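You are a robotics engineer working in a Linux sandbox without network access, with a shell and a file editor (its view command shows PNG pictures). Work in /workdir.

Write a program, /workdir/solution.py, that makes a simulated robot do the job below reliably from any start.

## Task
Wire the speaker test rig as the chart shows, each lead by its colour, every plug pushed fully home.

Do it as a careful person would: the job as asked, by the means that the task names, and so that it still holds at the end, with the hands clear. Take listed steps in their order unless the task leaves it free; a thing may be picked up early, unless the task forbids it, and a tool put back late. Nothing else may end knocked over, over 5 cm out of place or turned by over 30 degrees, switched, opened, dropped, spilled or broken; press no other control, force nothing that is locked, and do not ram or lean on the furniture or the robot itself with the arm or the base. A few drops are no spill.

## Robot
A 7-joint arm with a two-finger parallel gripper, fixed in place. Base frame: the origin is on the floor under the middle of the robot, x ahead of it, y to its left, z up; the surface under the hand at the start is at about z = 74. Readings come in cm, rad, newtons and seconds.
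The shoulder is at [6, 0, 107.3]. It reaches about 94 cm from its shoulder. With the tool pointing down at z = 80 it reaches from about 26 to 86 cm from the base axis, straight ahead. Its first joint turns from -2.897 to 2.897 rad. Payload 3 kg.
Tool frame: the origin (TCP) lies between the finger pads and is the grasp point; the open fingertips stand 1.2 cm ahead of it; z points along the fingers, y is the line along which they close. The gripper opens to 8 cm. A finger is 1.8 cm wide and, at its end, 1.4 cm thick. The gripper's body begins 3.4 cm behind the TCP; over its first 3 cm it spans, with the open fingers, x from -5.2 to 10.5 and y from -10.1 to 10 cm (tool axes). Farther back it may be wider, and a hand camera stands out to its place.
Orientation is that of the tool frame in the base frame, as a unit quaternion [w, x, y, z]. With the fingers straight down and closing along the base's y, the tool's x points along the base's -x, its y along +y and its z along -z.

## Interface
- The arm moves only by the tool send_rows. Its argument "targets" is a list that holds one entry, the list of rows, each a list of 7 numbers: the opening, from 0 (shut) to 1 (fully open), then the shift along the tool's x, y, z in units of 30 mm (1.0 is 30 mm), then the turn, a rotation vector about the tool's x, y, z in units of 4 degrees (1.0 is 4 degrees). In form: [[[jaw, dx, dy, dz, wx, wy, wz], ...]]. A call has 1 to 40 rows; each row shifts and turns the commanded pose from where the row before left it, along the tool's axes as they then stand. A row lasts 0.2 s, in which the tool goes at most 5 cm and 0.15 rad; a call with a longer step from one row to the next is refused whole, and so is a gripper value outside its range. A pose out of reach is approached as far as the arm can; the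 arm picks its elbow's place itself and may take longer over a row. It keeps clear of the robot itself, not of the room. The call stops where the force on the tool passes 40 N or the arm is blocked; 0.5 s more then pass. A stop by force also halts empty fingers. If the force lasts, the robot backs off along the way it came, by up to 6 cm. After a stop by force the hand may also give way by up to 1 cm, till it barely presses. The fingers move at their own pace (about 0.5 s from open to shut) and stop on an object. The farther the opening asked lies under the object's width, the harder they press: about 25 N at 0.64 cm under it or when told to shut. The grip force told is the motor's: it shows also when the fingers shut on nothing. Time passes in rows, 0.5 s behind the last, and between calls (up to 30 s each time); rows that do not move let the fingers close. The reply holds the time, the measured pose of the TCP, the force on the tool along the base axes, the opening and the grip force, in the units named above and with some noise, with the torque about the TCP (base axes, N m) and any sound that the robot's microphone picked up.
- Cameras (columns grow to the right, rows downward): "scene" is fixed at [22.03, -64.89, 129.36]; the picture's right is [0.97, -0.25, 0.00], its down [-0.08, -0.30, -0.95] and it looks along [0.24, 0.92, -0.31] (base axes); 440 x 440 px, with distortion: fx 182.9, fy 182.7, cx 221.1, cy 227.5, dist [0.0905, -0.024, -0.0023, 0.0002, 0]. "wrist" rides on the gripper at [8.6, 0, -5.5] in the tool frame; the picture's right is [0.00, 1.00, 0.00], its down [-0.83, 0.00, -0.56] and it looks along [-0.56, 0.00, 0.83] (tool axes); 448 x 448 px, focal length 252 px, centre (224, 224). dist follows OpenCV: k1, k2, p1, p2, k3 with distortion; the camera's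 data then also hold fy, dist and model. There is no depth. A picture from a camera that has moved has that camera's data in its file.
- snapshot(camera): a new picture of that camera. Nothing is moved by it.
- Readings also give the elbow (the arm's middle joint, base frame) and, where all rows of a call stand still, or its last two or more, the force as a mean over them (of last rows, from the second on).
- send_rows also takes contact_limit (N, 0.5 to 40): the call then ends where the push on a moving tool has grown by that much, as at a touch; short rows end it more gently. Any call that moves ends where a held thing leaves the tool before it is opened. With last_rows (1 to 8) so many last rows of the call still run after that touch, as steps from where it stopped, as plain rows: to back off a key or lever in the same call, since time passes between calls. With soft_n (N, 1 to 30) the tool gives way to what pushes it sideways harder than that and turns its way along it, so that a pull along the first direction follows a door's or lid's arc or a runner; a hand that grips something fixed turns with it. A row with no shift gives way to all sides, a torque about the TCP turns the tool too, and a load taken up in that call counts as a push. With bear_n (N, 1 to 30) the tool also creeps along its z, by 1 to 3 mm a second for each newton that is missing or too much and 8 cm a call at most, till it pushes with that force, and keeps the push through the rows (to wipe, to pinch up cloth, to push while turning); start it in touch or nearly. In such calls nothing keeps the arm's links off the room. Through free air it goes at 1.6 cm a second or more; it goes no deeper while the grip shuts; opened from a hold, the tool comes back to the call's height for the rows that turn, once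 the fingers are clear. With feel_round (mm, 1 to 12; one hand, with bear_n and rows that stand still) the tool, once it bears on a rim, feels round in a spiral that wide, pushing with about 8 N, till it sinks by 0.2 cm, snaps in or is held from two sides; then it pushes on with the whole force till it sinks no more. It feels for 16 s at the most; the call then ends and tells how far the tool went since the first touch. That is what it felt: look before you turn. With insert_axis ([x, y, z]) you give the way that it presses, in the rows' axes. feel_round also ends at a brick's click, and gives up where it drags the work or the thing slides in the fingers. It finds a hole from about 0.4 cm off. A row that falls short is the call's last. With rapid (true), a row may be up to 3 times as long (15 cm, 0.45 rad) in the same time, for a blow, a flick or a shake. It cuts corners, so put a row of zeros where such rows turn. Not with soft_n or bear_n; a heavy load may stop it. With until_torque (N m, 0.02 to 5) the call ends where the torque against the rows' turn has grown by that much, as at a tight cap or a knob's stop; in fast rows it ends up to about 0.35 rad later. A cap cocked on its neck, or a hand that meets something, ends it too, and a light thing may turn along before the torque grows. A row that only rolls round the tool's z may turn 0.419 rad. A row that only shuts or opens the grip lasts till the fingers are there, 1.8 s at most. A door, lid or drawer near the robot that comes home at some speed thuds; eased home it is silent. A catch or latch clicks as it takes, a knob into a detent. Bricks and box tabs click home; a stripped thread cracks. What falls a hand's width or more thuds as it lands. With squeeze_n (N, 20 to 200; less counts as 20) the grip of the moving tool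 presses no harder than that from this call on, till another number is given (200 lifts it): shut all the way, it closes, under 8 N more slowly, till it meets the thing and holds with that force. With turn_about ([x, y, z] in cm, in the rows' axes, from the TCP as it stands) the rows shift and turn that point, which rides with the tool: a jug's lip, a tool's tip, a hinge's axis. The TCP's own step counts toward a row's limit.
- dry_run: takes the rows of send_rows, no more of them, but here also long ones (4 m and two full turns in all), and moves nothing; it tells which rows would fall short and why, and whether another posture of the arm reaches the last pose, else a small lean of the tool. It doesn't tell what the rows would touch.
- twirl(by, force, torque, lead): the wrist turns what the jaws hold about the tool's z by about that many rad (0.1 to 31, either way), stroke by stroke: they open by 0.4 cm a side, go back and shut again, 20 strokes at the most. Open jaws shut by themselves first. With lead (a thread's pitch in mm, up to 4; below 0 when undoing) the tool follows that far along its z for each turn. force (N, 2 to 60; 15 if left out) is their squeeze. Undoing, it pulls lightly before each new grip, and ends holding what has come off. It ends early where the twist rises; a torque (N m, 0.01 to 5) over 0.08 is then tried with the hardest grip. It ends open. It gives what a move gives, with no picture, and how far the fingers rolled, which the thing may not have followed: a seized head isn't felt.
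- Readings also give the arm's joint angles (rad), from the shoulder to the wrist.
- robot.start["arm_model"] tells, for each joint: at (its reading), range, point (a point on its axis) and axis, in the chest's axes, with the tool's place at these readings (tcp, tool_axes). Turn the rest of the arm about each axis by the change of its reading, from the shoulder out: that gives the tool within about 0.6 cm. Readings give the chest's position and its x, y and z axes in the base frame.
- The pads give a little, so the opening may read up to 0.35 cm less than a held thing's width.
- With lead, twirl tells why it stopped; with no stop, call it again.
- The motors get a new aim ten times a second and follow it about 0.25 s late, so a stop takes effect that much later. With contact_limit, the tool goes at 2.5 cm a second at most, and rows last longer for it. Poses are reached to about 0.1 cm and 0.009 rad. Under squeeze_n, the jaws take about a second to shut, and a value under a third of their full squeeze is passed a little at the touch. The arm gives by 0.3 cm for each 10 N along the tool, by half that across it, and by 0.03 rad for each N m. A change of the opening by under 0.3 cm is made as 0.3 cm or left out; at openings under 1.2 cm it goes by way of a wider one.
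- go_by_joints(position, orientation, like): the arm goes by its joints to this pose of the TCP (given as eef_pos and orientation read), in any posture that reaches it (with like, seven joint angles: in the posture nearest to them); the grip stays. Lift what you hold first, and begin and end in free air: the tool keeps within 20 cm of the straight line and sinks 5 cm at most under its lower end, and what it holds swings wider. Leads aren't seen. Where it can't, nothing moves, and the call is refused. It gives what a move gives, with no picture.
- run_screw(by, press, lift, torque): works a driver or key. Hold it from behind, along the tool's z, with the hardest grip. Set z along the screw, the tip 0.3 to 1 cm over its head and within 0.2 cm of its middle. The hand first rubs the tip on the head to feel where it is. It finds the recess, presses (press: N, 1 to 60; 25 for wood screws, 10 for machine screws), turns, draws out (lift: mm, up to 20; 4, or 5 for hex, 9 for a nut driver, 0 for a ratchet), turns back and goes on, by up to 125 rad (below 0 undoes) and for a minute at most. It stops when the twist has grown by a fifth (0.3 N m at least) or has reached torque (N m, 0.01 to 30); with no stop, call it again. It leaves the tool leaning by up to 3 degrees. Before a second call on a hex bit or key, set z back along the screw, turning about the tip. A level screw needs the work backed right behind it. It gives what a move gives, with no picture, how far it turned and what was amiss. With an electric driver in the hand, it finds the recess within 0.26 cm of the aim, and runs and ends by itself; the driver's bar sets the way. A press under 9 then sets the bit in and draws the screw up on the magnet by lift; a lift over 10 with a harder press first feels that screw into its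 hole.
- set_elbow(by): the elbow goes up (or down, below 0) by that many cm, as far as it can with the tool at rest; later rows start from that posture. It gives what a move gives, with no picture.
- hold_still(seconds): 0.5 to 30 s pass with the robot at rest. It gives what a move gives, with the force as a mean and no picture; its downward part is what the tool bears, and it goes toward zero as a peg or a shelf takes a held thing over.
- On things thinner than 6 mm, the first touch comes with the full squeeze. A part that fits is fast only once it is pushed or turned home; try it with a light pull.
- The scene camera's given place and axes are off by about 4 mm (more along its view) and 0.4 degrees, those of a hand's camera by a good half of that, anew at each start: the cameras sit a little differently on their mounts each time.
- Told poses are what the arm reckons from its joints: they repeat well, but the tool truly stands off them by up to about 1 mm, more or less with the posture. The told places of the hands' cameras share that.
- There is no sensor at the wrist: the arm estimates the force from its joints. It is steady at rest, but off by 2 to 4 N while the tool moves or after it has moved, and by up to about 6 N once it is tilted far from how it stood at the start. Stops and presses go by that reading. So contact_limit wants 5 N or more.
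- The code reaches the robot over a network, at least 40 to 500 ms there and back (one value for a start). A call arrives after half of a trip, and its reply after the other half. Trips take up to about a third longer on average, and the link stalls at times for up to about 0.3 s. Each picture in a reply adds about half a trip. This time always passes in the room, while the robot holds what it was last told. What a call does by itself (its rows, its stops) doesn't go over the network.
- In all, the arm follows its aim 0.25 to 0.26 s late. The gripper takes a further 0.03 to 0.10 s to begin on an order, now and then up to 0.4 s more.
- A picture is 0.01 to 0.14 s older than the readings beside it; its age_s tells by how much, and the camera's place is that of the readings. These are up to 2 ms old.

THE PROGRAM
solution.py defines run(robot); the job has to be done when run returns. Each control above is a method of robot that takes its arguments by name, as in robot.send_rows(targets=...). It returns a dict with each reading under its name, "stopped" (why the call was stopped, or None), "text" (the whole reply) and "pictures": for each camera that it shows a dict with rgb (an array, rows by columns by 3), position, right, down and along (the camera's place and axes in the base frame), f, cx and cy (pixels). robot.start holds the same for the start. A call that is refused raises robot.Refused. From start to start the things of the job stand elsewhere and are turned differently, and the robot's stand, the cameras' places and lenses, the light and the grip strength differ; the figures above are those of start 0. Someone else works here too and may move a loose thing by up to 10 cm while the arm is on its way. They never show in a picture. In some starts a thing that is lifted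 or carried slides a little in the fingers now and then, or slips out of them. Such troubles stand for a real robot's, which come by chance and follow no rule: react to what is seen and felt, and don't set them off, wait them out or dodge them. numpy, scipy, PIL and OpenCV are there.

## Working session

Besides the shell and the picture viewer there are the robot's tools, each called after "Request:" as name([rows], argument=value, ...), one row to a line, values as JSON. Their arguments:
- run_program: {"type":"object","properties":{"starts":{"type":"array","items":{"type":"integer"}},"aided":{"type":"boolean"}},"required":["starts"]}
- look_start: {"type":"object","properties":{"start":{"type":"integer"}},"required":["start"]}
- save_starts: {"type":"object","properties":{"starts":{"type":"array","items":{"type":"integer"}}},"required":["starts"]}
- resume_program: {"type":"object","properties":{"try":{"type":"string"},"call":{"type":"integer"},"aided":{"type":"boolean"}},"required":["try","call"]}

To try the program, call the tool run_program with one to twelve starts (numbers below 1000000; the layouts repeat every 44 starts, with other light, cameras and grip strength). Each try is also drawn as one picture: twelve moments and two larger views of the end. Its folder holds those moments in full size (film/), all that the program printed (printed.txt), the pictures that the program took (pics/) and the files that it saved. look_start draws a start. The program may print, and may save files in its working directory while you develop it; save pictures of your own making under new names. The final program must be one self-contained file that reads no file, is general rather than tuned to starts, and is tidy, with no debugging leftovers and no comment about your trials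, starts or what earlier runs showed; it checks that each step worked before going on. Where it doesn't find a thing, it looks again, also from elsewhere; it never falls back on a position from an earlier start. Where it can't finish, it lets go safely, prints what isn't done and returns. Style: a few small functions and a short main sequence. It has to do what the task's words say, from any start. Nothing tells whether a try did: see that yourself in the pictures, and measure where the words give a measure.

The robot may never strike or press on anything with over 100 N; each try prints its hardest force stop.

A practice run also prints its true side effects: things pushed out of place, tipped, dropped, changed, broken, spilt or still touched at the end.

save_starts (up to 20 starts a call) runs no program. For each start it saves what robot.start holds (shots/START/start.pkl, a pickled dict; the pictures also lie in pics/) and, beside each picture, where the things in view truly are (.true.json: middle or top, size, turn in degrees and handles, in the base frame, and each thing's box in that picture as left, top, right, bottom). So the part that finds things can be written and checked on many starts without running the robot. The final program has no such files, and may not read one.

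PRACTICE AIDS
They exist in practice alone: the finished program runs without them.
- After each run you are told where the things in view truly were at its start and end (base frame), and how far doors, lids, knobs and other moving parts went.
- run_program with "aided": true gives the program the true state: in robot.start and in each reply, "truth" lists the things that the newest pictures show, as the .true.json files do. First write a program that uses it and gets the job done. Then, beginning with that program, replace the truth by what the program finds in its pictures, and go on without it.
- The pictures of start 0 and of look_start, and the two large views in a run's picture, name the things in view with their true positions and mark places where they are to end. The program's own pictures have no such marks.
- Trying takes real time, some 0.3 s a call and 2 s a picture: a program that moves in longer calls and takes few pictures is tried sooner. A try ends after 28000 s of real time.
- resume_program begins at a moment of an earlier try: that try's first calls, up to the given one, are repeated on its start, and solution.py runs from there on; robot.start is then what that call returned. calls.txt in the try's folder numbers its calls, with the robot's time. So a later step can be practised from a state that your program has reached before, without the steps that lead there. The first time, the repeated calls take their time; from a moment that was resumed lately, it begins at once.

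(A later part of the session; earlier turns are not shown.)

Request:
run_program(starts=[133,177,95,139,99,143,113,157,72,80,130,47])

```text
start 133: the program ran to its end; ended at 707 s after 435 calls; force stops 0; side effects: none; picture: runs/032_start133/film.png
truly, at the start (base frame, cm): white lead middle [44.7, 14.7, 74.3]; white plug middle [51.9, 25.4, 74.7], turned -50.0 degrees; white plug middle [56.4, 20.0, 74.7], turned -50.0 degrees; red lead middle [40.4, 24.8, 74.3]; red plug middle [41.6, 37.6, 74.7], turned -21.0 degrees; red plug middle [48.1, 35.1, 74.7], turned -21.0 degrees; blue lead middle [58.6, 3.7, 74.3]; blue plug middle [66.6, 13.7, 74.7], turned -54.0 degrees; blue plug middle [70.7, 8.0, 74.7], turned -54.0 degrees; yellow lead middle [49.1, 12.1, 74.4]; yellow plug middle [55.3, 23.5, 74.7], turned -45.0 degrees; yellow plug middle [60.2, 18.5, 74.7], turned -45.0 degrees; green lead middle [76.8, -7.7, 74.3]; green plug middle [75.3, 4.3, 74.7], turned -10.0 degrees; green plug middle [82.2, 3.1, 74.7], turned -10.0 degrees
truly, at the end (base frame, cm): white lead middle [36.7, 36.0, 76.4]; white plug middle [40.4, 48.9, 78.5], turned -45.0 degrees; white plug middle [50.4, 39.0, 78.5], turned -45.0 degrees; red lead middle [40.3, 32.2, 76.3]; red plug middle [44.0, 45.4, 78.5], turned -45.0 degrees; blue lead middle [56.1, 16.8, 76.4]; yellow lead middle [57.7, 15.1, 76.2]; green lead middle [72.8, -0.4, 76.3]; green plug middle [84.8, 3.4, 78.5], turned -44.0 degrees
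truly, parts that move: door lever turns from 0 (shut) to 40 (open) degrees: -0 at the start, -0 to -0 on the way, -0 at the end
All ten plugs are home.
calls 434 pictures 76 time 703.6

start 177: the program ran to its end; ended at 621 s after 409 calls; force stops 0; side effects: none; picture: runs/032_start177/film.png
truly, at the start (base frame, cm): white lead middle [44.7, 14.7, 74.3]; white plug middle [51.9, 25.4, 74.7], turned -50.0 degrees; white plug middle [56.4, 20.0, 74.7], turned -50.0 degrees; red lead middle [40.4, 24.8, 74.3]; red plug middle [41.6, 37.6, 74.7], turned -21.0 degrees; red plug middle [48.1, 35.1, 74.7], turned -21.0 degrees; blue lead middle [58.6, 3.7, 74.3]; blue plug middle [66.6, 13.7, 74.7], turned -54.0 degrees; blue plug middle [70.7, 8.0, 74.7], turned -54.0 degrees; yellow lead middle [49.1, 12.1, 74.4]; yellow plug middle [55.3, 23.5, 74.7], turned -45.0 degrees; yellow plug middle [60.2, 18.5, 74.7], turned -45.0 degrees; green lead middle [76.8, -7.7, 74.3]; green plug middle [75.3, 4.3, 74.7], turned -10.0 degrees; green plug middle [82.2, 3.1, 74.7], turned -10.0 degrees
truly, at the end (base frame, cm): white lead middle [36.6, 36.0, 76.3]; white plug middle [40.4, 48.9, 78.5], turned -45.0 degrees; white plug middle [50.3, 39.0, 78.5], turned -45.0 degrees; red lead middle [40.3, 32.2, 76.3]; red plug middle [44.0, 45.4, 78.5], turned -45.0 degrees; red plug middle [53.5, 35.8, 78.5], turned -45.0 degrees; blue lead middle [56.0, 16.8, 76.5]; yellow lead middle [57.7, 15.2, 76.2]; green lead middle [72.8, -0.4, 76.3]; green plug middle [84.8, 3.4, 78.5], turned -44.0 degrees
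truly, parts that move: door lever turns from 0 (shut) to 40 (open) degrees: -0 at the start, -0 to -0 on the way, -0 at the end
All ten plugs are home.
calls 408 pictures 71 time 617.7

start 95: the program ran to its end; ended at 841 s after 523 calls; force stops 0; side effects: none; picture: runs/032_start95/film.png
truly, at the start (base frame, cm): white lead middle [45.8, 12.5, 74.3]; white plug middle [50.2, 23.7, 74.7], turned -41.0 degrees; red lead middle [40.1, 27.7, 74.3]; blue lead middle [52.6, 1.9, 74.3]; blue plug middle [59.0, 13.1, 74.7], turned -45.0 degrees; blue plug middle [63.9, 8.1, 74.7], turned -45.0 degrees; yellow lead middle [47.1, 12.0, 74.4]; yellow plug middle [58.4, 17.0, 74.7], turned -48.0 degrees; green lead middle [70.1, -10.9, 74.3]; green plug middle [73.5, 0.7, 74.7], turned -33.0 degrees; green plug middle [79.4, -3.1, 74.7], turned -33.0 degrees
truly, at the end (base frame, cm): white lead middle [36.5, 36.2, 76.4]; white plug middle [40.4, 48.9, 78.5], turned -45.0 degrees; white plug middle [50.3, 39.0, 78.5], turned -45.0 degrees; red lead middle [40.4, 32.2, 76.3]; red plug middle [44.0, 45.4, 78.5], turned -45.0 degrees; red plug middle [53.5, 35.9, 78.5], turned -45.0 degrees; blue lead middle [55.6, 17.1, 76.4]; yellow lead middle [57.1, 15.9, 76.4]; green lead middle [72.8, -0.4, 76.4]
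truly, parts that move: door lever turns from 0 (shut) to 40 (open) degrees: -0 at the start, -0 to -0 on the way, -0 at the end
All ten plugs are home.
calls 522 pictures 92 time 837.6

start 139: the program ran to its end; ended at 756 s after 458 calls; force stops 0; side effects: none; picture: runs/032_start139/film.png
truly, at the start (base frame, cm): white lead middle [45.8, 12.5, 74.3]; white plug middle [50.2, 23.7, 74.7], turned -41.0 degrees; white plug middle [56.8, 20.6, 74.7], turned -42.0 degrees; red lead middle [40.1, 27.7, 74.3]; red plug middle [39.0, 40.5, 74.7], turned -11.0 degrees; red plug middle [45.9, 39.2, 74.7], turned -11.0 degrees; blue lead middle [52.6, 1.9, 74.3]; blue plug middle [59.0, 13.1, 74.7], turned -45.0 degrees; blue plug middle [63.9, 8.1, 74.7], turned -45.0 degrees; yellow lead middle [47.1, 12.0, 74.4]; yellow plug middle [54.6, 23.1, 74.7], turned -46.0 degrees; yellow plug middle [58.4, 17.0, 74.7], turned -48.0 degrees; green lead middle [70.1, -10.9, 74.3]; green plug middle [73.5, 0.7, 74.7], turned -33.0 degrees; green plug middle [79.4, -3.1, 74.7], turned -33.0 degrees
truly, at the end (base frame, cm): white lead middle [36.6, 36.0, 76.4]; white plug middle [40.4, 48.9, 78.5], turned -45.0 degrees; white plug middle [50.3, 39.0, 78.5], turned -45.0 degrees; red lead middle [40.4, 32.2, 76.3]; red plug middle [44.0, 45.4, 78.5], turned -45.0 degrees; red plug middle [53.5, 35.8, 78.5], turned -45.0 degrees; blue lead middle [55.7, 17.0, 76.4]; yellow lead middle [57.3, 15.6, 76.3]; green lead middle [72.8, -0.4, 76.4]; green plug middle [84.8, 3.4, 78.5], turned -45.0 degrees
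truly, parts that move: door lever turns from 0 (shut) to 40 (open) degrees: -0 at the start, -0 to -0 on the way, -0 at the end
All ten plugs are home.
calls 457 pictures 88 time 752.9

start 99: the program ran to its end; ended at 721 s after 428 calls; force stops 0; side effects: none; picture: runs/032_start99/film.png
truly, at the start (base frame, cm): white lead middle [50.0, 24.9, 74.3]; white plug middle [56.1, 36.3, 74.7], turned -45.0 degrees; white plug middle [61.1, 31.4, 74.7], turned -45.0 degrees; red lead middle [40.4, 40.9, 74.3]; red plug middle [42.7, 53.6, 74.7], turned -26.0 degrees; red plug middle [49.0, 50.5, 74.7], turned -26.0 degrees; blue lead middle [62.2, 6.1, 74.3]; blue plug middle [61.2, 19.0, 74.7], turned -11.0 degrees; blue plug middle [68.0, 17.4, 74.7], turned -10.0 degrees; yellow lead middle [50.5, 19.8, 74.4]; yellow plug middle [55.9, 31.5, 74.7], turned -41.0 degrees; yellow plug middle [61.2, 26.9, 74.7], turned -41.0 degrees; green lead middle [62.7, -4.1, 74.3]; green plug middle [68.1, 7.0, 74.7], turned -40.0 degrees; green plug middle [73.1, 1.8, 74.7], turned -44.0 degrees
truly, at the end (base frame, cm): white lead middle [40.2, 46.6, 76.3]; white plug middle [44.0, 59.5, 78.5], turned -45.0 degrees; white plug middle [53.9, 49.6, 78.5], turned -45.0 degrees; red lead middle [43.9, 42.8, 76.3]; red plug middle [47.5, 56.0, 78.5], turned -45.0 degrees; red plug middle [57.1, 46.5, 78.5], turned -45.0 degrees; blue lead middle [58.1, 28.6, 76.4]; yellow lead middle [61.8, 25.0, 76.3]
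All ten plugs are home.
calls 427 pictures 73 time 717.6

start 143: the program ran to its end; ended at 877 s after 443 calls; force stops 0; side effects: none; picture: runs/032_start143/film.png
truly, at the start (base frame, cm): white lead middle [50.0, 24.9, 74.3]; white plug middle [56.1, 36.3, 74.7], turned -45.0 degrees; white plug middle [61.1, 31.4, 74.7], turned -45.0 degrees; red lead middle [40.4, 40.9, 74.3]; red plug middle [42.7, 53.6, 74.7], turned -26.0 degrees; red plug middle [49.0, 50.5, 74.7], turned -26.0 degrees; blue lead middle [62.2, 6.1, 74.3]; blue plug middle [61.2, 19.0, 74.7], turned -11.0 degrees; blue plug middle [68.0, 17.4, 74.7], turned -10.0 degrees; yellow lead middle [50.5, 19.8, 74.4]; yellow plug middle [55.9, 31.5, 74.7], turned -41.0 degrees; yellow plug middle [61.2, 26.9, 74.7], turned -41.0 degrees; green lead middle [62.7, -4.1, 74.3]; green plug middle [68.1, 7.0, 74.7], turned -40.0 degrees; green plug middle [73.1, 1.8, 74.7], turned -44.0 degrees
truly, at the end (base frame, cm): white lead middle [40.2, 46.5, 76.4]; white plug middle [44.0, 59.5, 78.5], turned -45.0 degrees; white plug middle [53.9, 49.6, 78.5], turned -45.0 degrees; red lead middle [43.9, 42.8, 76.3]; red plug middle [47.5, 56.0, 78.5], turned -45.0 degrees; green lead middle [76.8, 9.8, 76.3]; green plug middle [88.3, 14.0, 78.5], turned -45.0 degrees
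All ten plugs are home.
calls 442 pictures 78 time 873.0

start 113: the program ran to its end; ended at 695 s after 460 calls; force stops 0; side effects: none; picture: runs/032_start113/film.png
truly, at the start (base frame, cm): white lead middle [41.1, -0.6, 74.4]; white plug middle [52.4, -3.6, 74.7], turned -127.0 degrees; white plug middle [50.8, -10.4, 74.7], turned -121.0 degrees; red lead middle [42.8, 7.7, 74.4]; red plug middle [56.1, 9.0, 74.7], turned -97.0 degrees; red plug middle [53.9, 2.4, 74.7], turned -97.0 degrees; blue lead middle [40.2, -28.2, 74.3]; blue plug middle [52.8, -30.9, 74.7], turned -118.0 degrees; blue plug middle [49.5, -37.1, 74.7], turned -118.0 degrees; yellow lead middle [39.4, -16.7, 74.3]; yellow plug middle [52.3, -16.3, 74.7], turned -104.0 degrees; yellow plug middle [50.6, -23.1, 74.7], turned -104.0 degrees; green lead middle [45.0, -43.4, 74.3]; green plug middle [57.1, -43.6, 74.7], turned -108.0 degrees; green plug middle [55.0, -50.2, 74.7], turned -108.0 degrees
truly, at the end (base frame, cm): white lead middle [51.5, 2.8, 76.4]; white plug middle [63.2, 11.0, 78.5], turned -90.0 degrees; white plug middle [63.2, -3.0, 78.5], turned -90.0 degrees; red lead middle [51.6, 1.1, 76.2]; red plug middle [63.2, 6.0, 78.5], turned -90.0 degrees; red plug middle [63.2, -7.5, 78.5], turned -90.0 degrees; blue lead middle [51.5, -20.3, 76.4]; blue plug middle [63.2, -28.0, 78.5], turned -90.0 degrees; yellow lead middle [51.4, -26.0, 76.3]; yellow plug middle [63.2, -33.0, 78.5], turned -90.0 degrees; green lead middle [51.2, -46.7, 76.4]
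truly, parts that move: door lever turns from 0 (shut) to 40 (open) degrees: -0 at the start, -0 to -0 on the way, -0 at the end
All ten plugs are home.
calls 459 pictures 79 time 691.7

start 157: the program ran to its end; ended at 816 s after 502 calls; force stops 0; side effects: none; picture: runs/032_start157/film.png
truly, at the start (base frame, cm): white lead middle [41.1, -0.6, 74.4]; white plug middle [52.4, -3.6, 74.7], turned -127.0 degrees; white plug middle [50.8, -10.4, 74.7], turned -121.0 degrees; red lead middle [42.8, 7.7, 74.4]; red plug middle [56.1, 9.0, 74.7], turned -97.0 degrees; red plug middle [53.9, 2.4, 74.7], turned -97.0 degrees; blue lead middle [40.2, -28.2, 74.3]; blue plug middle [52.8, -30.9, 74.7], turned -118.0 degrees; blue plug middle [49.5, -37.1, 74.7], turned -118.0 degrees; yellow lead middle [39.4, -16.7, 74.3]; yellow plug middle [52.3, -16.3, 74.7], turned -104.0 degrees; yellow plug middle [50.6, -23.1, 74.7], turned -104.0 degrees; green lead middle [45.0, -43.4, 74.3]; green plug middle [57.1, -43.6, 74.7], turned -108.0 degrees; green plug middle [55.0, -50.2, 74.7], turned -108.0 degrees
truly, at the end (base frame, cm): white lead middle [51.4, 3.4, 76.4]; white plug middle [63.2, 11.0, 78.5], turned -90.0 degrees; white plug middle [63.2, -3.0, 78.5], turned -90.0 degrees; red lead middle [52.1, 2.0, 76.1]; red plug middle [63.2, 6.0, 78.5], turned -90.0 degrees; red plug middle [63.2, -7.5, 78.5], turned -90.0 degrees; blue lead middle [51.6, -20.1, 76.4]; blue plug middle [63.2, -14.5, 78.5], turned -90.0 degrees; blue plug middle [63.2, -28.0, 78.5], turned -89.0 degrees; yellow lead middle [51.4, -26.0, 76.3]; yellow plug middle [63.2, -19.0, 78.5], turned -90.0 degrees; yellow plug middle [63.2, -33.0,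 78.5], turned -90.0 degrees; green lead middle [51.2, -46.7, 76.3]; green plug middle [62.4, -41.0, 78.5], turned -90.0 degrees; green plug middle [62.4, -52.5, 78.5], turned -90.0 degrees
truly, parts that move: door lever turns from 0 (shut) to 40 (open) degrees: -0 at the start, -0 to -0 on the way, -0 at the end
All ten plugs are home.
calls 501 pictures 84 time 813.1

start 72: the program ran to its end; ended at 600 s after 417 calls; force stops 0; side effects: none; picture: runs/032_start72/film.png
truly, at the start (base frame, cm): white lead middle [32.7, 41.5, 74.3]; white plug middle [43.7, 48.3, 74.7], turned -74.0 degrees; white plug middle [45.6, 41.6, 74.7], turned -74.0 degrees; red lead middle [24.6, 48.6, 74.3]; red plug middle [32.6, 58.7, 74.7], turned -54.0 degrees; red plug middle [36.7, 53.0, 74.7], turned -54.0 degrees; blue lead middle [51.6, 23.9, 74.4]; blue plug middle [57.5, 35.3, 74.7], turned -43.0 degrees; blue plug middle [62.6, 30.6, 74.7], turned -43.0 degrees; yellow lead middle [51.0, 28.1, 74.3]; yellow plug middle [56.7, 39.6, 74.7], turned -42.0 degrees; yellow plug middle [61.9, 34.9, 74.7], turned -42.0 degrees; green lead middle [70.4, -0.6, 74.3]; green plug middle [71.8, 11.5, 74.7], turned -24.0 degrees; green plug middle [78.2, 8.6, 74.7], turned -24.0 degrees
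truly, at the end (base frame, cm): white lead middle [37.9, 49.1, 76.4]; white plug middle [40.4, 63.1, 78.5], turned -45.0 degrees; white plug middle [50.3, 53.2, 78.5], turned -45.0 degrees; red lead middle [39.4, 47.8, 76.3]; red plug middle [44.0, 59.5, 78.5], turned -45.0 degrees; red plug middle [53.5, 50.0, 78.5], turned -45.0 degrees; blue lead middle [56.0, 31.0, 76.4]; blue plug middle [58.5, 45.0, 78.5], turned -45.0 degrees; blue plug middle [68.0, 35.5, 78.5], turned -45.0 degrees; yellow lead middle [57.5, 29.5, 76.4]; yellow plug middle [61.7, 41.9, 78.5], turned -45.0 degrees; yellow plug middle [71.6, 32.0, 78.5], turned -45.0 degrees; green lead middle [72.8, 13.8, 76.3]; green plug middle [76.7, 25.7, 78.5], turned -45.0 degrees; green plug middle [84.8, 17.6, 78.5], turned -44.0 degrees
All ten plugs are home.
calls 416 pictures 74 time 596.9

start 80: the program ran to its end; ended at 911 s after 494 calls; force stops 0; side effects: none; picture: runs/032_start80/film.png
truly, at the start (base frame, cm): white lead middle [35.7, 18.7, 74.3]; white plug middle [44.0, 28.6, 74.7], turned -54.0 degrees; white plug middle [47.8, 22.9, 74.7], turned -58.0 degrees; red lead middle [26.0, 22.8, 74.3]; red plug middle [29.8, 35.3, 74.7], turned -25.0 degrees; red plug middle [34.8, 31.7, 74.7], turned -32.0 degrees; blue lead middle [58.7, 4.4, 74.3]; blue plug middle [66.9, 14.3, 74.7], turned -55.0 degrees; blue plug middle [70.9, 8.5, 74.7], turned -55.0 degrees; yellow lead middle [47.2, 19.8, 74.3]; yellow plug middle [52.9, 31.4, 74.7], turned -42.0 degrees; yellow plug middle [58.1, 26.7, 74.7], turned -42.0 degrees; green lead middle [68.5, -9.1, 74.3]; green plug middle [77.1, -0.6, 74.7], turned -62.0 degrees; green plug middle [80.3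, -6.8, 74.7], turned -62.0 degrees
truly, at the end (base frame, cm): white lead middle [36.7, 35.9, 76.3]; white plug middle [40.4, 48.9, 78.5], turned -45.0 degrees; white plug middle [50.3, 39.0, 78.5], turned -45.0 degrees; red lead middle [39.8, 33.0, 76.3]; red plug middle [44.0, 45.4, 78.5], turned -45.0 degrees; red plug middle [53.5, 35.9, 78.5], turned -45.0 degrees; blue lead middle [55.5, 17.3, 76.0]; yellow lead middle [57.2, 15.7, 76.5]; yellow plug middle [71.6, 17.8, 78.5], turned -45.0 degrees; green lead middle [72.8, -0.4, 76.3]; green plug middle [76.6, 11.6, 78.5], turned -45.0 degrees; green plug middle [84.8, 3.4, 78.5], turned -45.0 degrees
truly, parts that move: door lever turns from 0 (shut) to 40 (open) degrees: -0 at the start, -0 to -0 on the way, -0 at the end
All ten plugs are home.
calls 493 pictures 91 time 907.2

start 130: the program ran to its end; ended at 656 s after 442 calls; force stops 0; side effects: none; picture: runs/032_start130/film.png
truly, at the start (base frame, cm): white lead middle [40.3, -7.8, 74.3]; white plug middle [53.1, -6.4, 74.7], turned -100.0 degrees; white plug middle [51.9, -13.3, 74.7], turned -100.0 degrees; red lead middle [38.8, 8.9, 74.3]; red plug middle [51.4, 6.3, 74.7], turned -117.0 degrees; red plug middle [48.2, 0.1, 74.7], turned -117.0 degrees; blue lead middle [45.7, -37.2, 74.3]; blue plug middle [57.0, -31.1, 74.7], turned -78.0 degrees; blue plug middle [58.5, -37.9, 74.7], turned -78.0 degrees; yellow lead middle [39.5, -24.8, 74.3]; yellow plug middle [50.7, -18.3, 74.7], turned -76.0 degrees; yellow plug middle [52.4, -25.1, 74.7], turned -76.0 degrees; green lead middle [44.4, -55.5, 74.3]; green plug middle [53.2, -47.2, 74.7], turned -63.0 degrees; green plug middle [56.3,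 -53.4, 74.7], turned -63.0 degrees
truly, at the end (base frame, cm): white lead middle [51.4, 4.7, 76.4]; white plug middle [63.2, 11.0, 78.5], turned -90.0 degrees; white plug middle [63.2, -3.0, 78.5], turned -90.0 degrees; red lead middle [51.3, -0.6, 76.3]; red plug middle [63.2, 6.0, 78.5], turned -90.0 degrees; red plug middle [63.2, -7.5, 78.5], turned -90.0 degrees; blue lead middle [52.6, -22.2, 77.9]; blue plug middle [63.2, -14.5, 78.5], turned -90.0 degrees; yellow lead middle [51.4, -25.8, 76.3]; green lead middle [51.2, -46.7, 76.3]
All ten plugs are home.
calls 441 pictures 76 time 653.4

start 47: the program ran to its end; ended at 707 s after 460 calls; force stops 0; side effects: none; picture: runs/032_start47/film.png
truly, at the start (base frame, cm): white lead middle [43.0, 30.0, 74.3]; white plug middle [48.8, 41.5, 74.7], turned -43.0 degrees; white plug middle [54.0, 36.8, 74.7], turned -43.0 degrees; red lead middle [31.5, 24.9, 74.3]; red plug middle [37.6, 36.2, 74.7], turned -44.0 degrees; red plug middle [42.7, 31.4, 74.7], turned -45.0 degrees; blue lead middle [52.2, 13.5, 74.5]; blue plug middle [62.7, 21.1, 74.7], turned -71.0 degrees; blue plug middle [65.3, 13.7, 74.7], turned -73.0 degrees; yellow lead middle [50.5, 15.5, 74.5]; yellow plug middle [51.9, 28.6, 74.7], turned -22.0 degrees; yellow plug middle [58.2, 25.5, 74.7], turned -21.0 degrees; green lead middle [63.2, -4.7, 74.3]; green plug middle [66.2, 7.1, 74.7], turned -31.0 degrees; green plug middle [72.2, 3.4, 74.7], turned -31.0 degrees
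truly, at the end (base frame, cm): white lead middle [36.7, 43.1, 76.2]; white plug middle [40.4, 56.0, 78.5], turned -45.0 degrees; white plug middle [50.3, 46.1, 78.5], turned -45.0 degrees; red lead middle [41.8, 38.9, 76.2]; red plug middle [44.0, 52.5, 78.5], turned -45.0 degrees; red plug middle [53.5, 42.9, 78.5], turned -45.0 degrees; yellow lead middle [57.5, 22.4, 76.3]
All ten plugs are home.
calls 459 pictures 80 time 704.4
```

```bash
cd /workdir; python3 tools/sum.py 032 | cut -c1-260
```

```text
# 032_start113 0  29 0.14 | order 310027544689
   26 white 0 [ -5.5 -19.9 74.9 -11.5 0.1 -0.9] cost 0.84 at [-1.3 0. 1. ] head 8 tilt 26 w 3.7 side -1.0 fit score 4.3 | short 0.07 | opening 1.32  | lift at [-3.9 -1. ] | held [ 2.09 0.08 -1.31 -0.01 -35.69 0.03] 0.69  front -50.7 | put down at [-12.3 -10.9 
   57 blue 4 [-12.2 -41.6 74.9 -28.2 0.6 -1.8] cost 1.64 at [-11.3 0.2 0.5] head -29 tilt 8 w 2.2 side 0.0 CABLE score 4.0 | short 0.08 | opening 0.32  | put down at [-32.7 -24.2 75.4] | NOT PLUGGED
   final 0.03 0.06 0.05 0.02 0.03 -0.01 0.01 0.01 -0.02 0.03 ['All ten plugs are home.', 'calls 459 pictures 79 time 691.7']
# 032_start130 0  29 0.19 | order 13002546789
   26 white 0 [-11.7 -17.4 74.4 -10.3 0.4 13.6] cost 1.58 at [-10.1 0. 0.9] head -12 tilt 8 w 2.2 side 0.0 CABLE score 3.7 | short 0.06 | opening 0.30  | put down at [-32.1 -17.4 75.4] | NOT PLUGGED
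   70 green 8 [-10.9 -58.4 74.5 26.6 -0.4 -7.5] cost 0.00 at [-0.5 -0. 1.1] head 27 tilt 15 w 3.0 side 0.0 fit score 4.3 | short 0.06 | opening 1.32  | lift at [-0. -0.] | held [ 0.38 -0.11 -1.1 -0.01 -12.57 -0.02] 0.75  front -13.1 | feel [ 1.05 0.02 -0.02] s
   final 0.07 0.06 -0.02 -0.01 0.10 0.08 0.06 0.05 0.04 0.11 ['All ten plugs are home.', 'calls 441 pictures 76 time 653.4']
# 032_start133 0  29 0.16 | order 1375024689
   68 green 8 [ -7.7 -56.2 74.6 36. 0.2 -4.3] cost 0.00 at [-0.5 -0. 1. ] head 36 tilt 15 w 3.0 side 0.0 fit score 4.3 y>w | short 0.01 | opening 1.33  | lift at [-2.6 0. ] | held [ 0.38 -0.07 -1.11 0.05 -12.54 0. ] 0.73  front -13.0 | feel [ 0.91 -0.09 0.04] 
   final 0.05 0.05 0.10 0.06 0.02 0.03 0.05 0.02 0.09 -0.03 ['All ten plugs are home.', 'calls 434 pictures 76 time 703.6']
# 032_start139 0  28 0.19 | order 31755028946
   47 yellow 5 [ -9.7 -28.7 74.8 21.9 1. 0.6] cost 1.44 at [0.6 0.2 0.9] head 37 tilt 15 w 2.8 side 0.0 BODY score 4.3 y>w | short 0.09 | opening 1.34  | put down at [-17.4 -20.5 75.7] | NOT PLUGGED
   final 0.10 0.11 0.12 0.07 0.00 0.02 0.03 0.03 0.03 -0.05 ['All ten plugs are home.', 'calls 457 pictures 88 time 752.9']
# 032_start143 0  29 0.09 | order 31750298446
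   32 yellow 7 [-12.6 -35.3 74.7 4.6 1.4 0.3] cost 0.08 at [-0.5 -0. 0.9] head 5 tilt 15 w 2.3 side 0.0 fit score 4.2 y>w | short 0.10 | opening 1.33  | lift at [ 0.1 -0. ] | held [ 0.4 0.04 -1.19 0.08 -14.81 -0.02] 0.82  front -15.3 | feel [ 1.97 -0.04 0.05] 
   69 blue 4 [-17. -40.5 74.7 33.8 1.7 -1.9] cost 1.34 at [-3.9 -0.1 0.6] head 37 tilt 8 w 2.2 side 0.0 CABLE score 4.0 y>w | short 0.10 | opening 0.27  | put down at [-28.9 -42. 75.4] | NOT PLUGGED
   final 0.06 0.06 0.09 0.04 0.06 0.04 0.09 0.07 0.02 0.08 ['All ten plugs are home.', 'calls 442 pictures 78 time 873.0']
# 032_start157 0 ] 28 0.1 | order 3100027544689
   26 white 0 [ -5.2 -19.8 74.8 -13.6 1.7 0.3] cost 1.08 at [-1.3 -0.2 1. ] head 16 tilt 26 w 3.6 side -1.0 fit score 4.1 | [107] stop in ['take']: contact | short 0.53 | opening 0.00  | NOT PLUGGED
   30 white 0 [ -4.5 -20. 74.7 -25.4 2. 5.7] cost 1.62 at [-4.1 -0.1 0.7] head -22 tilt 8 w 2.2 side -1.0 CABLE score 4.3 | short 0.13 | opening 0.30  | put down at [-14.3 -5.6 75.4] | NOT PLUGGED
   60 blue 4 [-12. -41.5 74.7 -28.1 1.7 2.9] cost 1.61 at [-10.8 0.2 0.6] head -29 tilt 8 w 2.2 side 0.0 CABLE score 4.0 | short 0.05 | opening 0.30  | put down at [-30.7 -22.8 75.4] | NOT PLUGGED
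   72 blue 6 [-23.6 -39.1 74.8 -85.8 -0.4 9.6] cost 0.14 at [-0.5 -0. 0.9] head -86 tilt 15 w 3.0 side -1.0 fit score 4.2 | short 0.07 | opening 1.32  | lift at [-5. -0.1] | held [ 0.44 -0.02 -1.29 -0.14 -13.68 0.06] 0.78  front -14.2 | feel [ 1.87 -0.05 0.03]
   79 green 8 [ -7. -54.6 74.7 -18.3 1.4 -5.7] cost 0.00 at [-0.5 0. 0.9] head -18 tilt 15 w 3.0 side 0.0 fit score 4.1 | short 0.08 | opening 1.32  | lift at [-3.2 -0. ] | held [ 0.43 -0.03 -1.18 0.09 -14.3 -0.02] 0.79  front -14.8 | feel [ 1.06 -0.04 0. ] sa
   86 green 9 [ -9.2 -61.3 74.7 -11.8 0.8 3.1] cost 0.00 at [-0.5 -0. 0.9] head -12 tilt 15 w 3.0 side 0.0 fit score 4.2 | short 0.05 | opening 1.32  | lift at [-1. 0.] | held [ 0.48 0. -1.19 -0.16 -14.02 0.09] 0.85  front -14.5 | feel [1.15 0.01 0.02] sank | 
   final 0.07 0.05 0.03 0.06 0.05 0.05 0.02 0.09 0.11 0.14 ['All ten plugs are home.', 'calls 501 pictures 84 time 813.1']
# 032_start177 0  29 0.13 | order 1375024689
   final 0.09 0.07 0.12 0.08 0.06 0.06 0.10 0.10 0.17 0.10 ['All ten plugs are home.', 'calls 408 pictures 71 time 617.7']
# 032_start47 0  29 0.11 | order 102337544689
   32 red 3 [-17. -11.6 74.8 -79.6 -0.5 9.4] cost 1.76 at [-11. 0. 0.6] head -78 tilt 8 w 2.2 side 1.0 CABLE score 3.7 | short 0.11 | opening 0.29  | put down at [-28.7 7.9 75.4] | [145] stop in ['put_down']: contact | NOT PLUGGED
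   59 blue 4 [-12. -39.9 74.7 1.8 1.5 -0.3] cost 1.52 at [0.6 0.2 0.9] head 2 tilt 15 w 2.3 side 0.0 BODY score 4.2 | short 0.07 | opening 1.33  | put down at [-10.4 -36.7 75.7] | NOT PLUGGED
   63 blue 4 [-11. -36.7 74.8 0. 1. -4.7] cost 0.00 at [-0.5 0. 0.9] head 0 tilt 15 w 3.0 side 0.0 fit score 4.3 | short 0.06 | opening 1.33  | lift at [ 0. -0.] | held [ 0.49 0.05 -1.31 0.1 -13.21 -0.05] 0.82  front -13.7 | feel [ 1.91 -0. -0.02] sank | push 
   final 0.03 0.07 0.07 0.05 0.10 0.07 0.07 0.13 0.09 0.05 ['All ten plugs are home.', 'calls 459 pictures 80 time 704.4']
# 032_start72 2  29 0.19 | order 3102647589
   22 red 1 [-9.9 1.4 74.6 44. 0.1 -5.6] cost 0.00 at [-0.5 0. 1. ] head 44 tilt 15 w 3.0 side 0.0 fit score 4.3 b>y | short 0.09 | opening 1.33  | lift at [-0.4 -0. ] | held [ 0.47 0.02 -1.23 0.1 -15.86 -0.04] 0.8  front -14.9 | feel [ 1.97 -0.01 -0.01] sank 
   final 0.03 0.07 0.12 0.05 0.06 0.09 0.04 0.09 0.04 0.07 ['All ten plugs are home.', 'calls 416 pictures 74 time 596.9']
# 032_start80 2  28 0.14 | order 024675313389
   66 red 3 [-17.8 -8.4 74.8 13.9 -0. 0. ] cost 1.35 at [-4.3 -0. 0.6] head 15 tilt 8 w 2.2 side 0.0 CABLE score 4.0 w>y | short 0.11 | opening 0.26 force 34 | put down at [-27.9 -13.3 75.4] | NOT PLUGGED
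   76 red 3 [-20.2 -14.8 74.7 -72. 0.3 8.7] cost 0.00 at [-0.5 0. 0.9] head -72 tilt 15 w 3.0 side 0.0 fit score 4.3 w>y | short 0.08 | opening 1.33  | lift at [0. 0.] | held [ 0.21 -0.13 -1.15 -0.07 -14.74 0.03] 0.82  front -14.2 | put down at [-24.5 -14.8 75
   final 0.07 0.05 0.08 0.04 0.08 0.05 0.05 0.05 0.06 0.03 ['All ten plugs are home.', 'calls 493 pictures 91 time 907.2']
# 032_start95 1 ] 29 0.1 | order 3177555589750246
   21 red 1 [-8.7 -5.4 74.8 19.2 0.1 3.1] cost 0.00 at [-0.5 0. 0.9] head 19 tilt 15 w 3.0 side 0.0 fit score 4.2 y>w | short 0.04 | opening 1.34  | lift at [-1.5 0. ] | held [ 0.5 -0.11 -1.25 0.16 -14.07 -0.07] 0.82  front -14.6 | feel [ 1.94 -0.01 -0.02] san
   31 yellow 7 [-11.6 -35.2 74.8 -3.2 1.6 -0.4] cost 0.73 at [-0.2 -0. 0.9] head -3 tilt 15 w 2.3 side 0.0 fit score 4.2 y>w | [123] stop in ['take']: contact | short 1.13 | opening 2.30 force 0 | NOT PLUGGED
   35 yellow 7 [-11.6 -35.2 74.7 -3.3 1.4 -0.4] cost 1.92 at [-16.7 0.8 0.6] head -21 tilt 8 w 2.2 side 0.0 CABLE score 4.2 y>w | short 0.11 | opening 0.32 force 30 | put down at [-32.4 -30.5 75.4] | NOT PLUGGED
   39 yellow 5 [-15.6 -27.9 74.7 -12. -0.4 2.4] cost 2.57 at [-0.5 -0.2 1.4] head -27 tilt 26 w 2.8 side 0.0 fit score 4.3 y>w | [162] stop in ['take']: contact | short 0.82 | opening 2.82 force 0 | NOT PLUGGED
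   43 yellow 5 [-15.7 -27.9 74.8 -13. 0.1 -4.7] cost 2.32 at [-16.8 -0.7 0.7] head 7 tilt 20 w 2.2 side 1.0 CABLE score 4.2 y>w | [174] short in ['take']: can: row 5 (row 5: joint 4 at its end (1 is at the shoulder); short by 2.7 cm and 0.07 rad) |joints  | op
   46 yellow 5 [-15.7 -27.9 74.8 -12.8 0.4 -3.8] cost 2.07 at [-0.5 -0.2 1.4] head -28 tilt 26 w 2.8 side 0.0 fit score 4.2 y>w | [191] stop in ['take']: contact | short 0.73 | opening 0.00 force 15 | NOT PLUGGED
   50 yellow 5 [-15.7 -27.9 74.7 -13.5 0. -3.7] cost 2.69 at [-16.8 -0.9 0.7] head 5 tilt 20 w 2.2 side 2.2 CABLE score 4.2 y>w | [204] short in ['take']: can: row 5 (row 5: joint 4 at its end (1 is at the shoulder); short by 3.3 cm and 0.07 rad) |joints  | op
   71 yellow 5 [-15. -28. 74.8 36. -1.2 -4.2] cost 1.11 at [-0.5 0.2 1.5] head 51 tilt 26 w 2.8 side -1.0 fit score 4.3 y>w | short 0.09 | opening 1.31  | lift at [ 0.8 -0.6] | held [ 0.21 -0.08 -1.89 -0.08 -27.8 0.04] 0.83  front -27.8 | feel [ 2.21 -0.01 0.0
   final 0.04 0.09 0.05 0.05 0.06 0.06 0.05 0.07 0.07 0.02 ['All ten plugs are home.', 'calls 522 pictures 92 time 837.6']
# 032_start99 2 ] 29 0.1 | order 31750298446
   64 blue 4 [-17. -40.4 74.7 33.8 1.7 -2. ] cost 1.35 at [-4.1 -0.1 0.6] head 37 tilt 8 w 2.2 side 0.0 CABLE score 4.0 y>w | short 0.06 | opening 0.29  | put down at [-29.1 -41.9 75.4] | NOT PLUGGED
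   final 0.09 0.06 0.07 0.06 0.08 0.08 0.10 0.09 0.10 0.02 ['All ten plugs are home.', 'calls 427 pictures 73 time 717.6']
```

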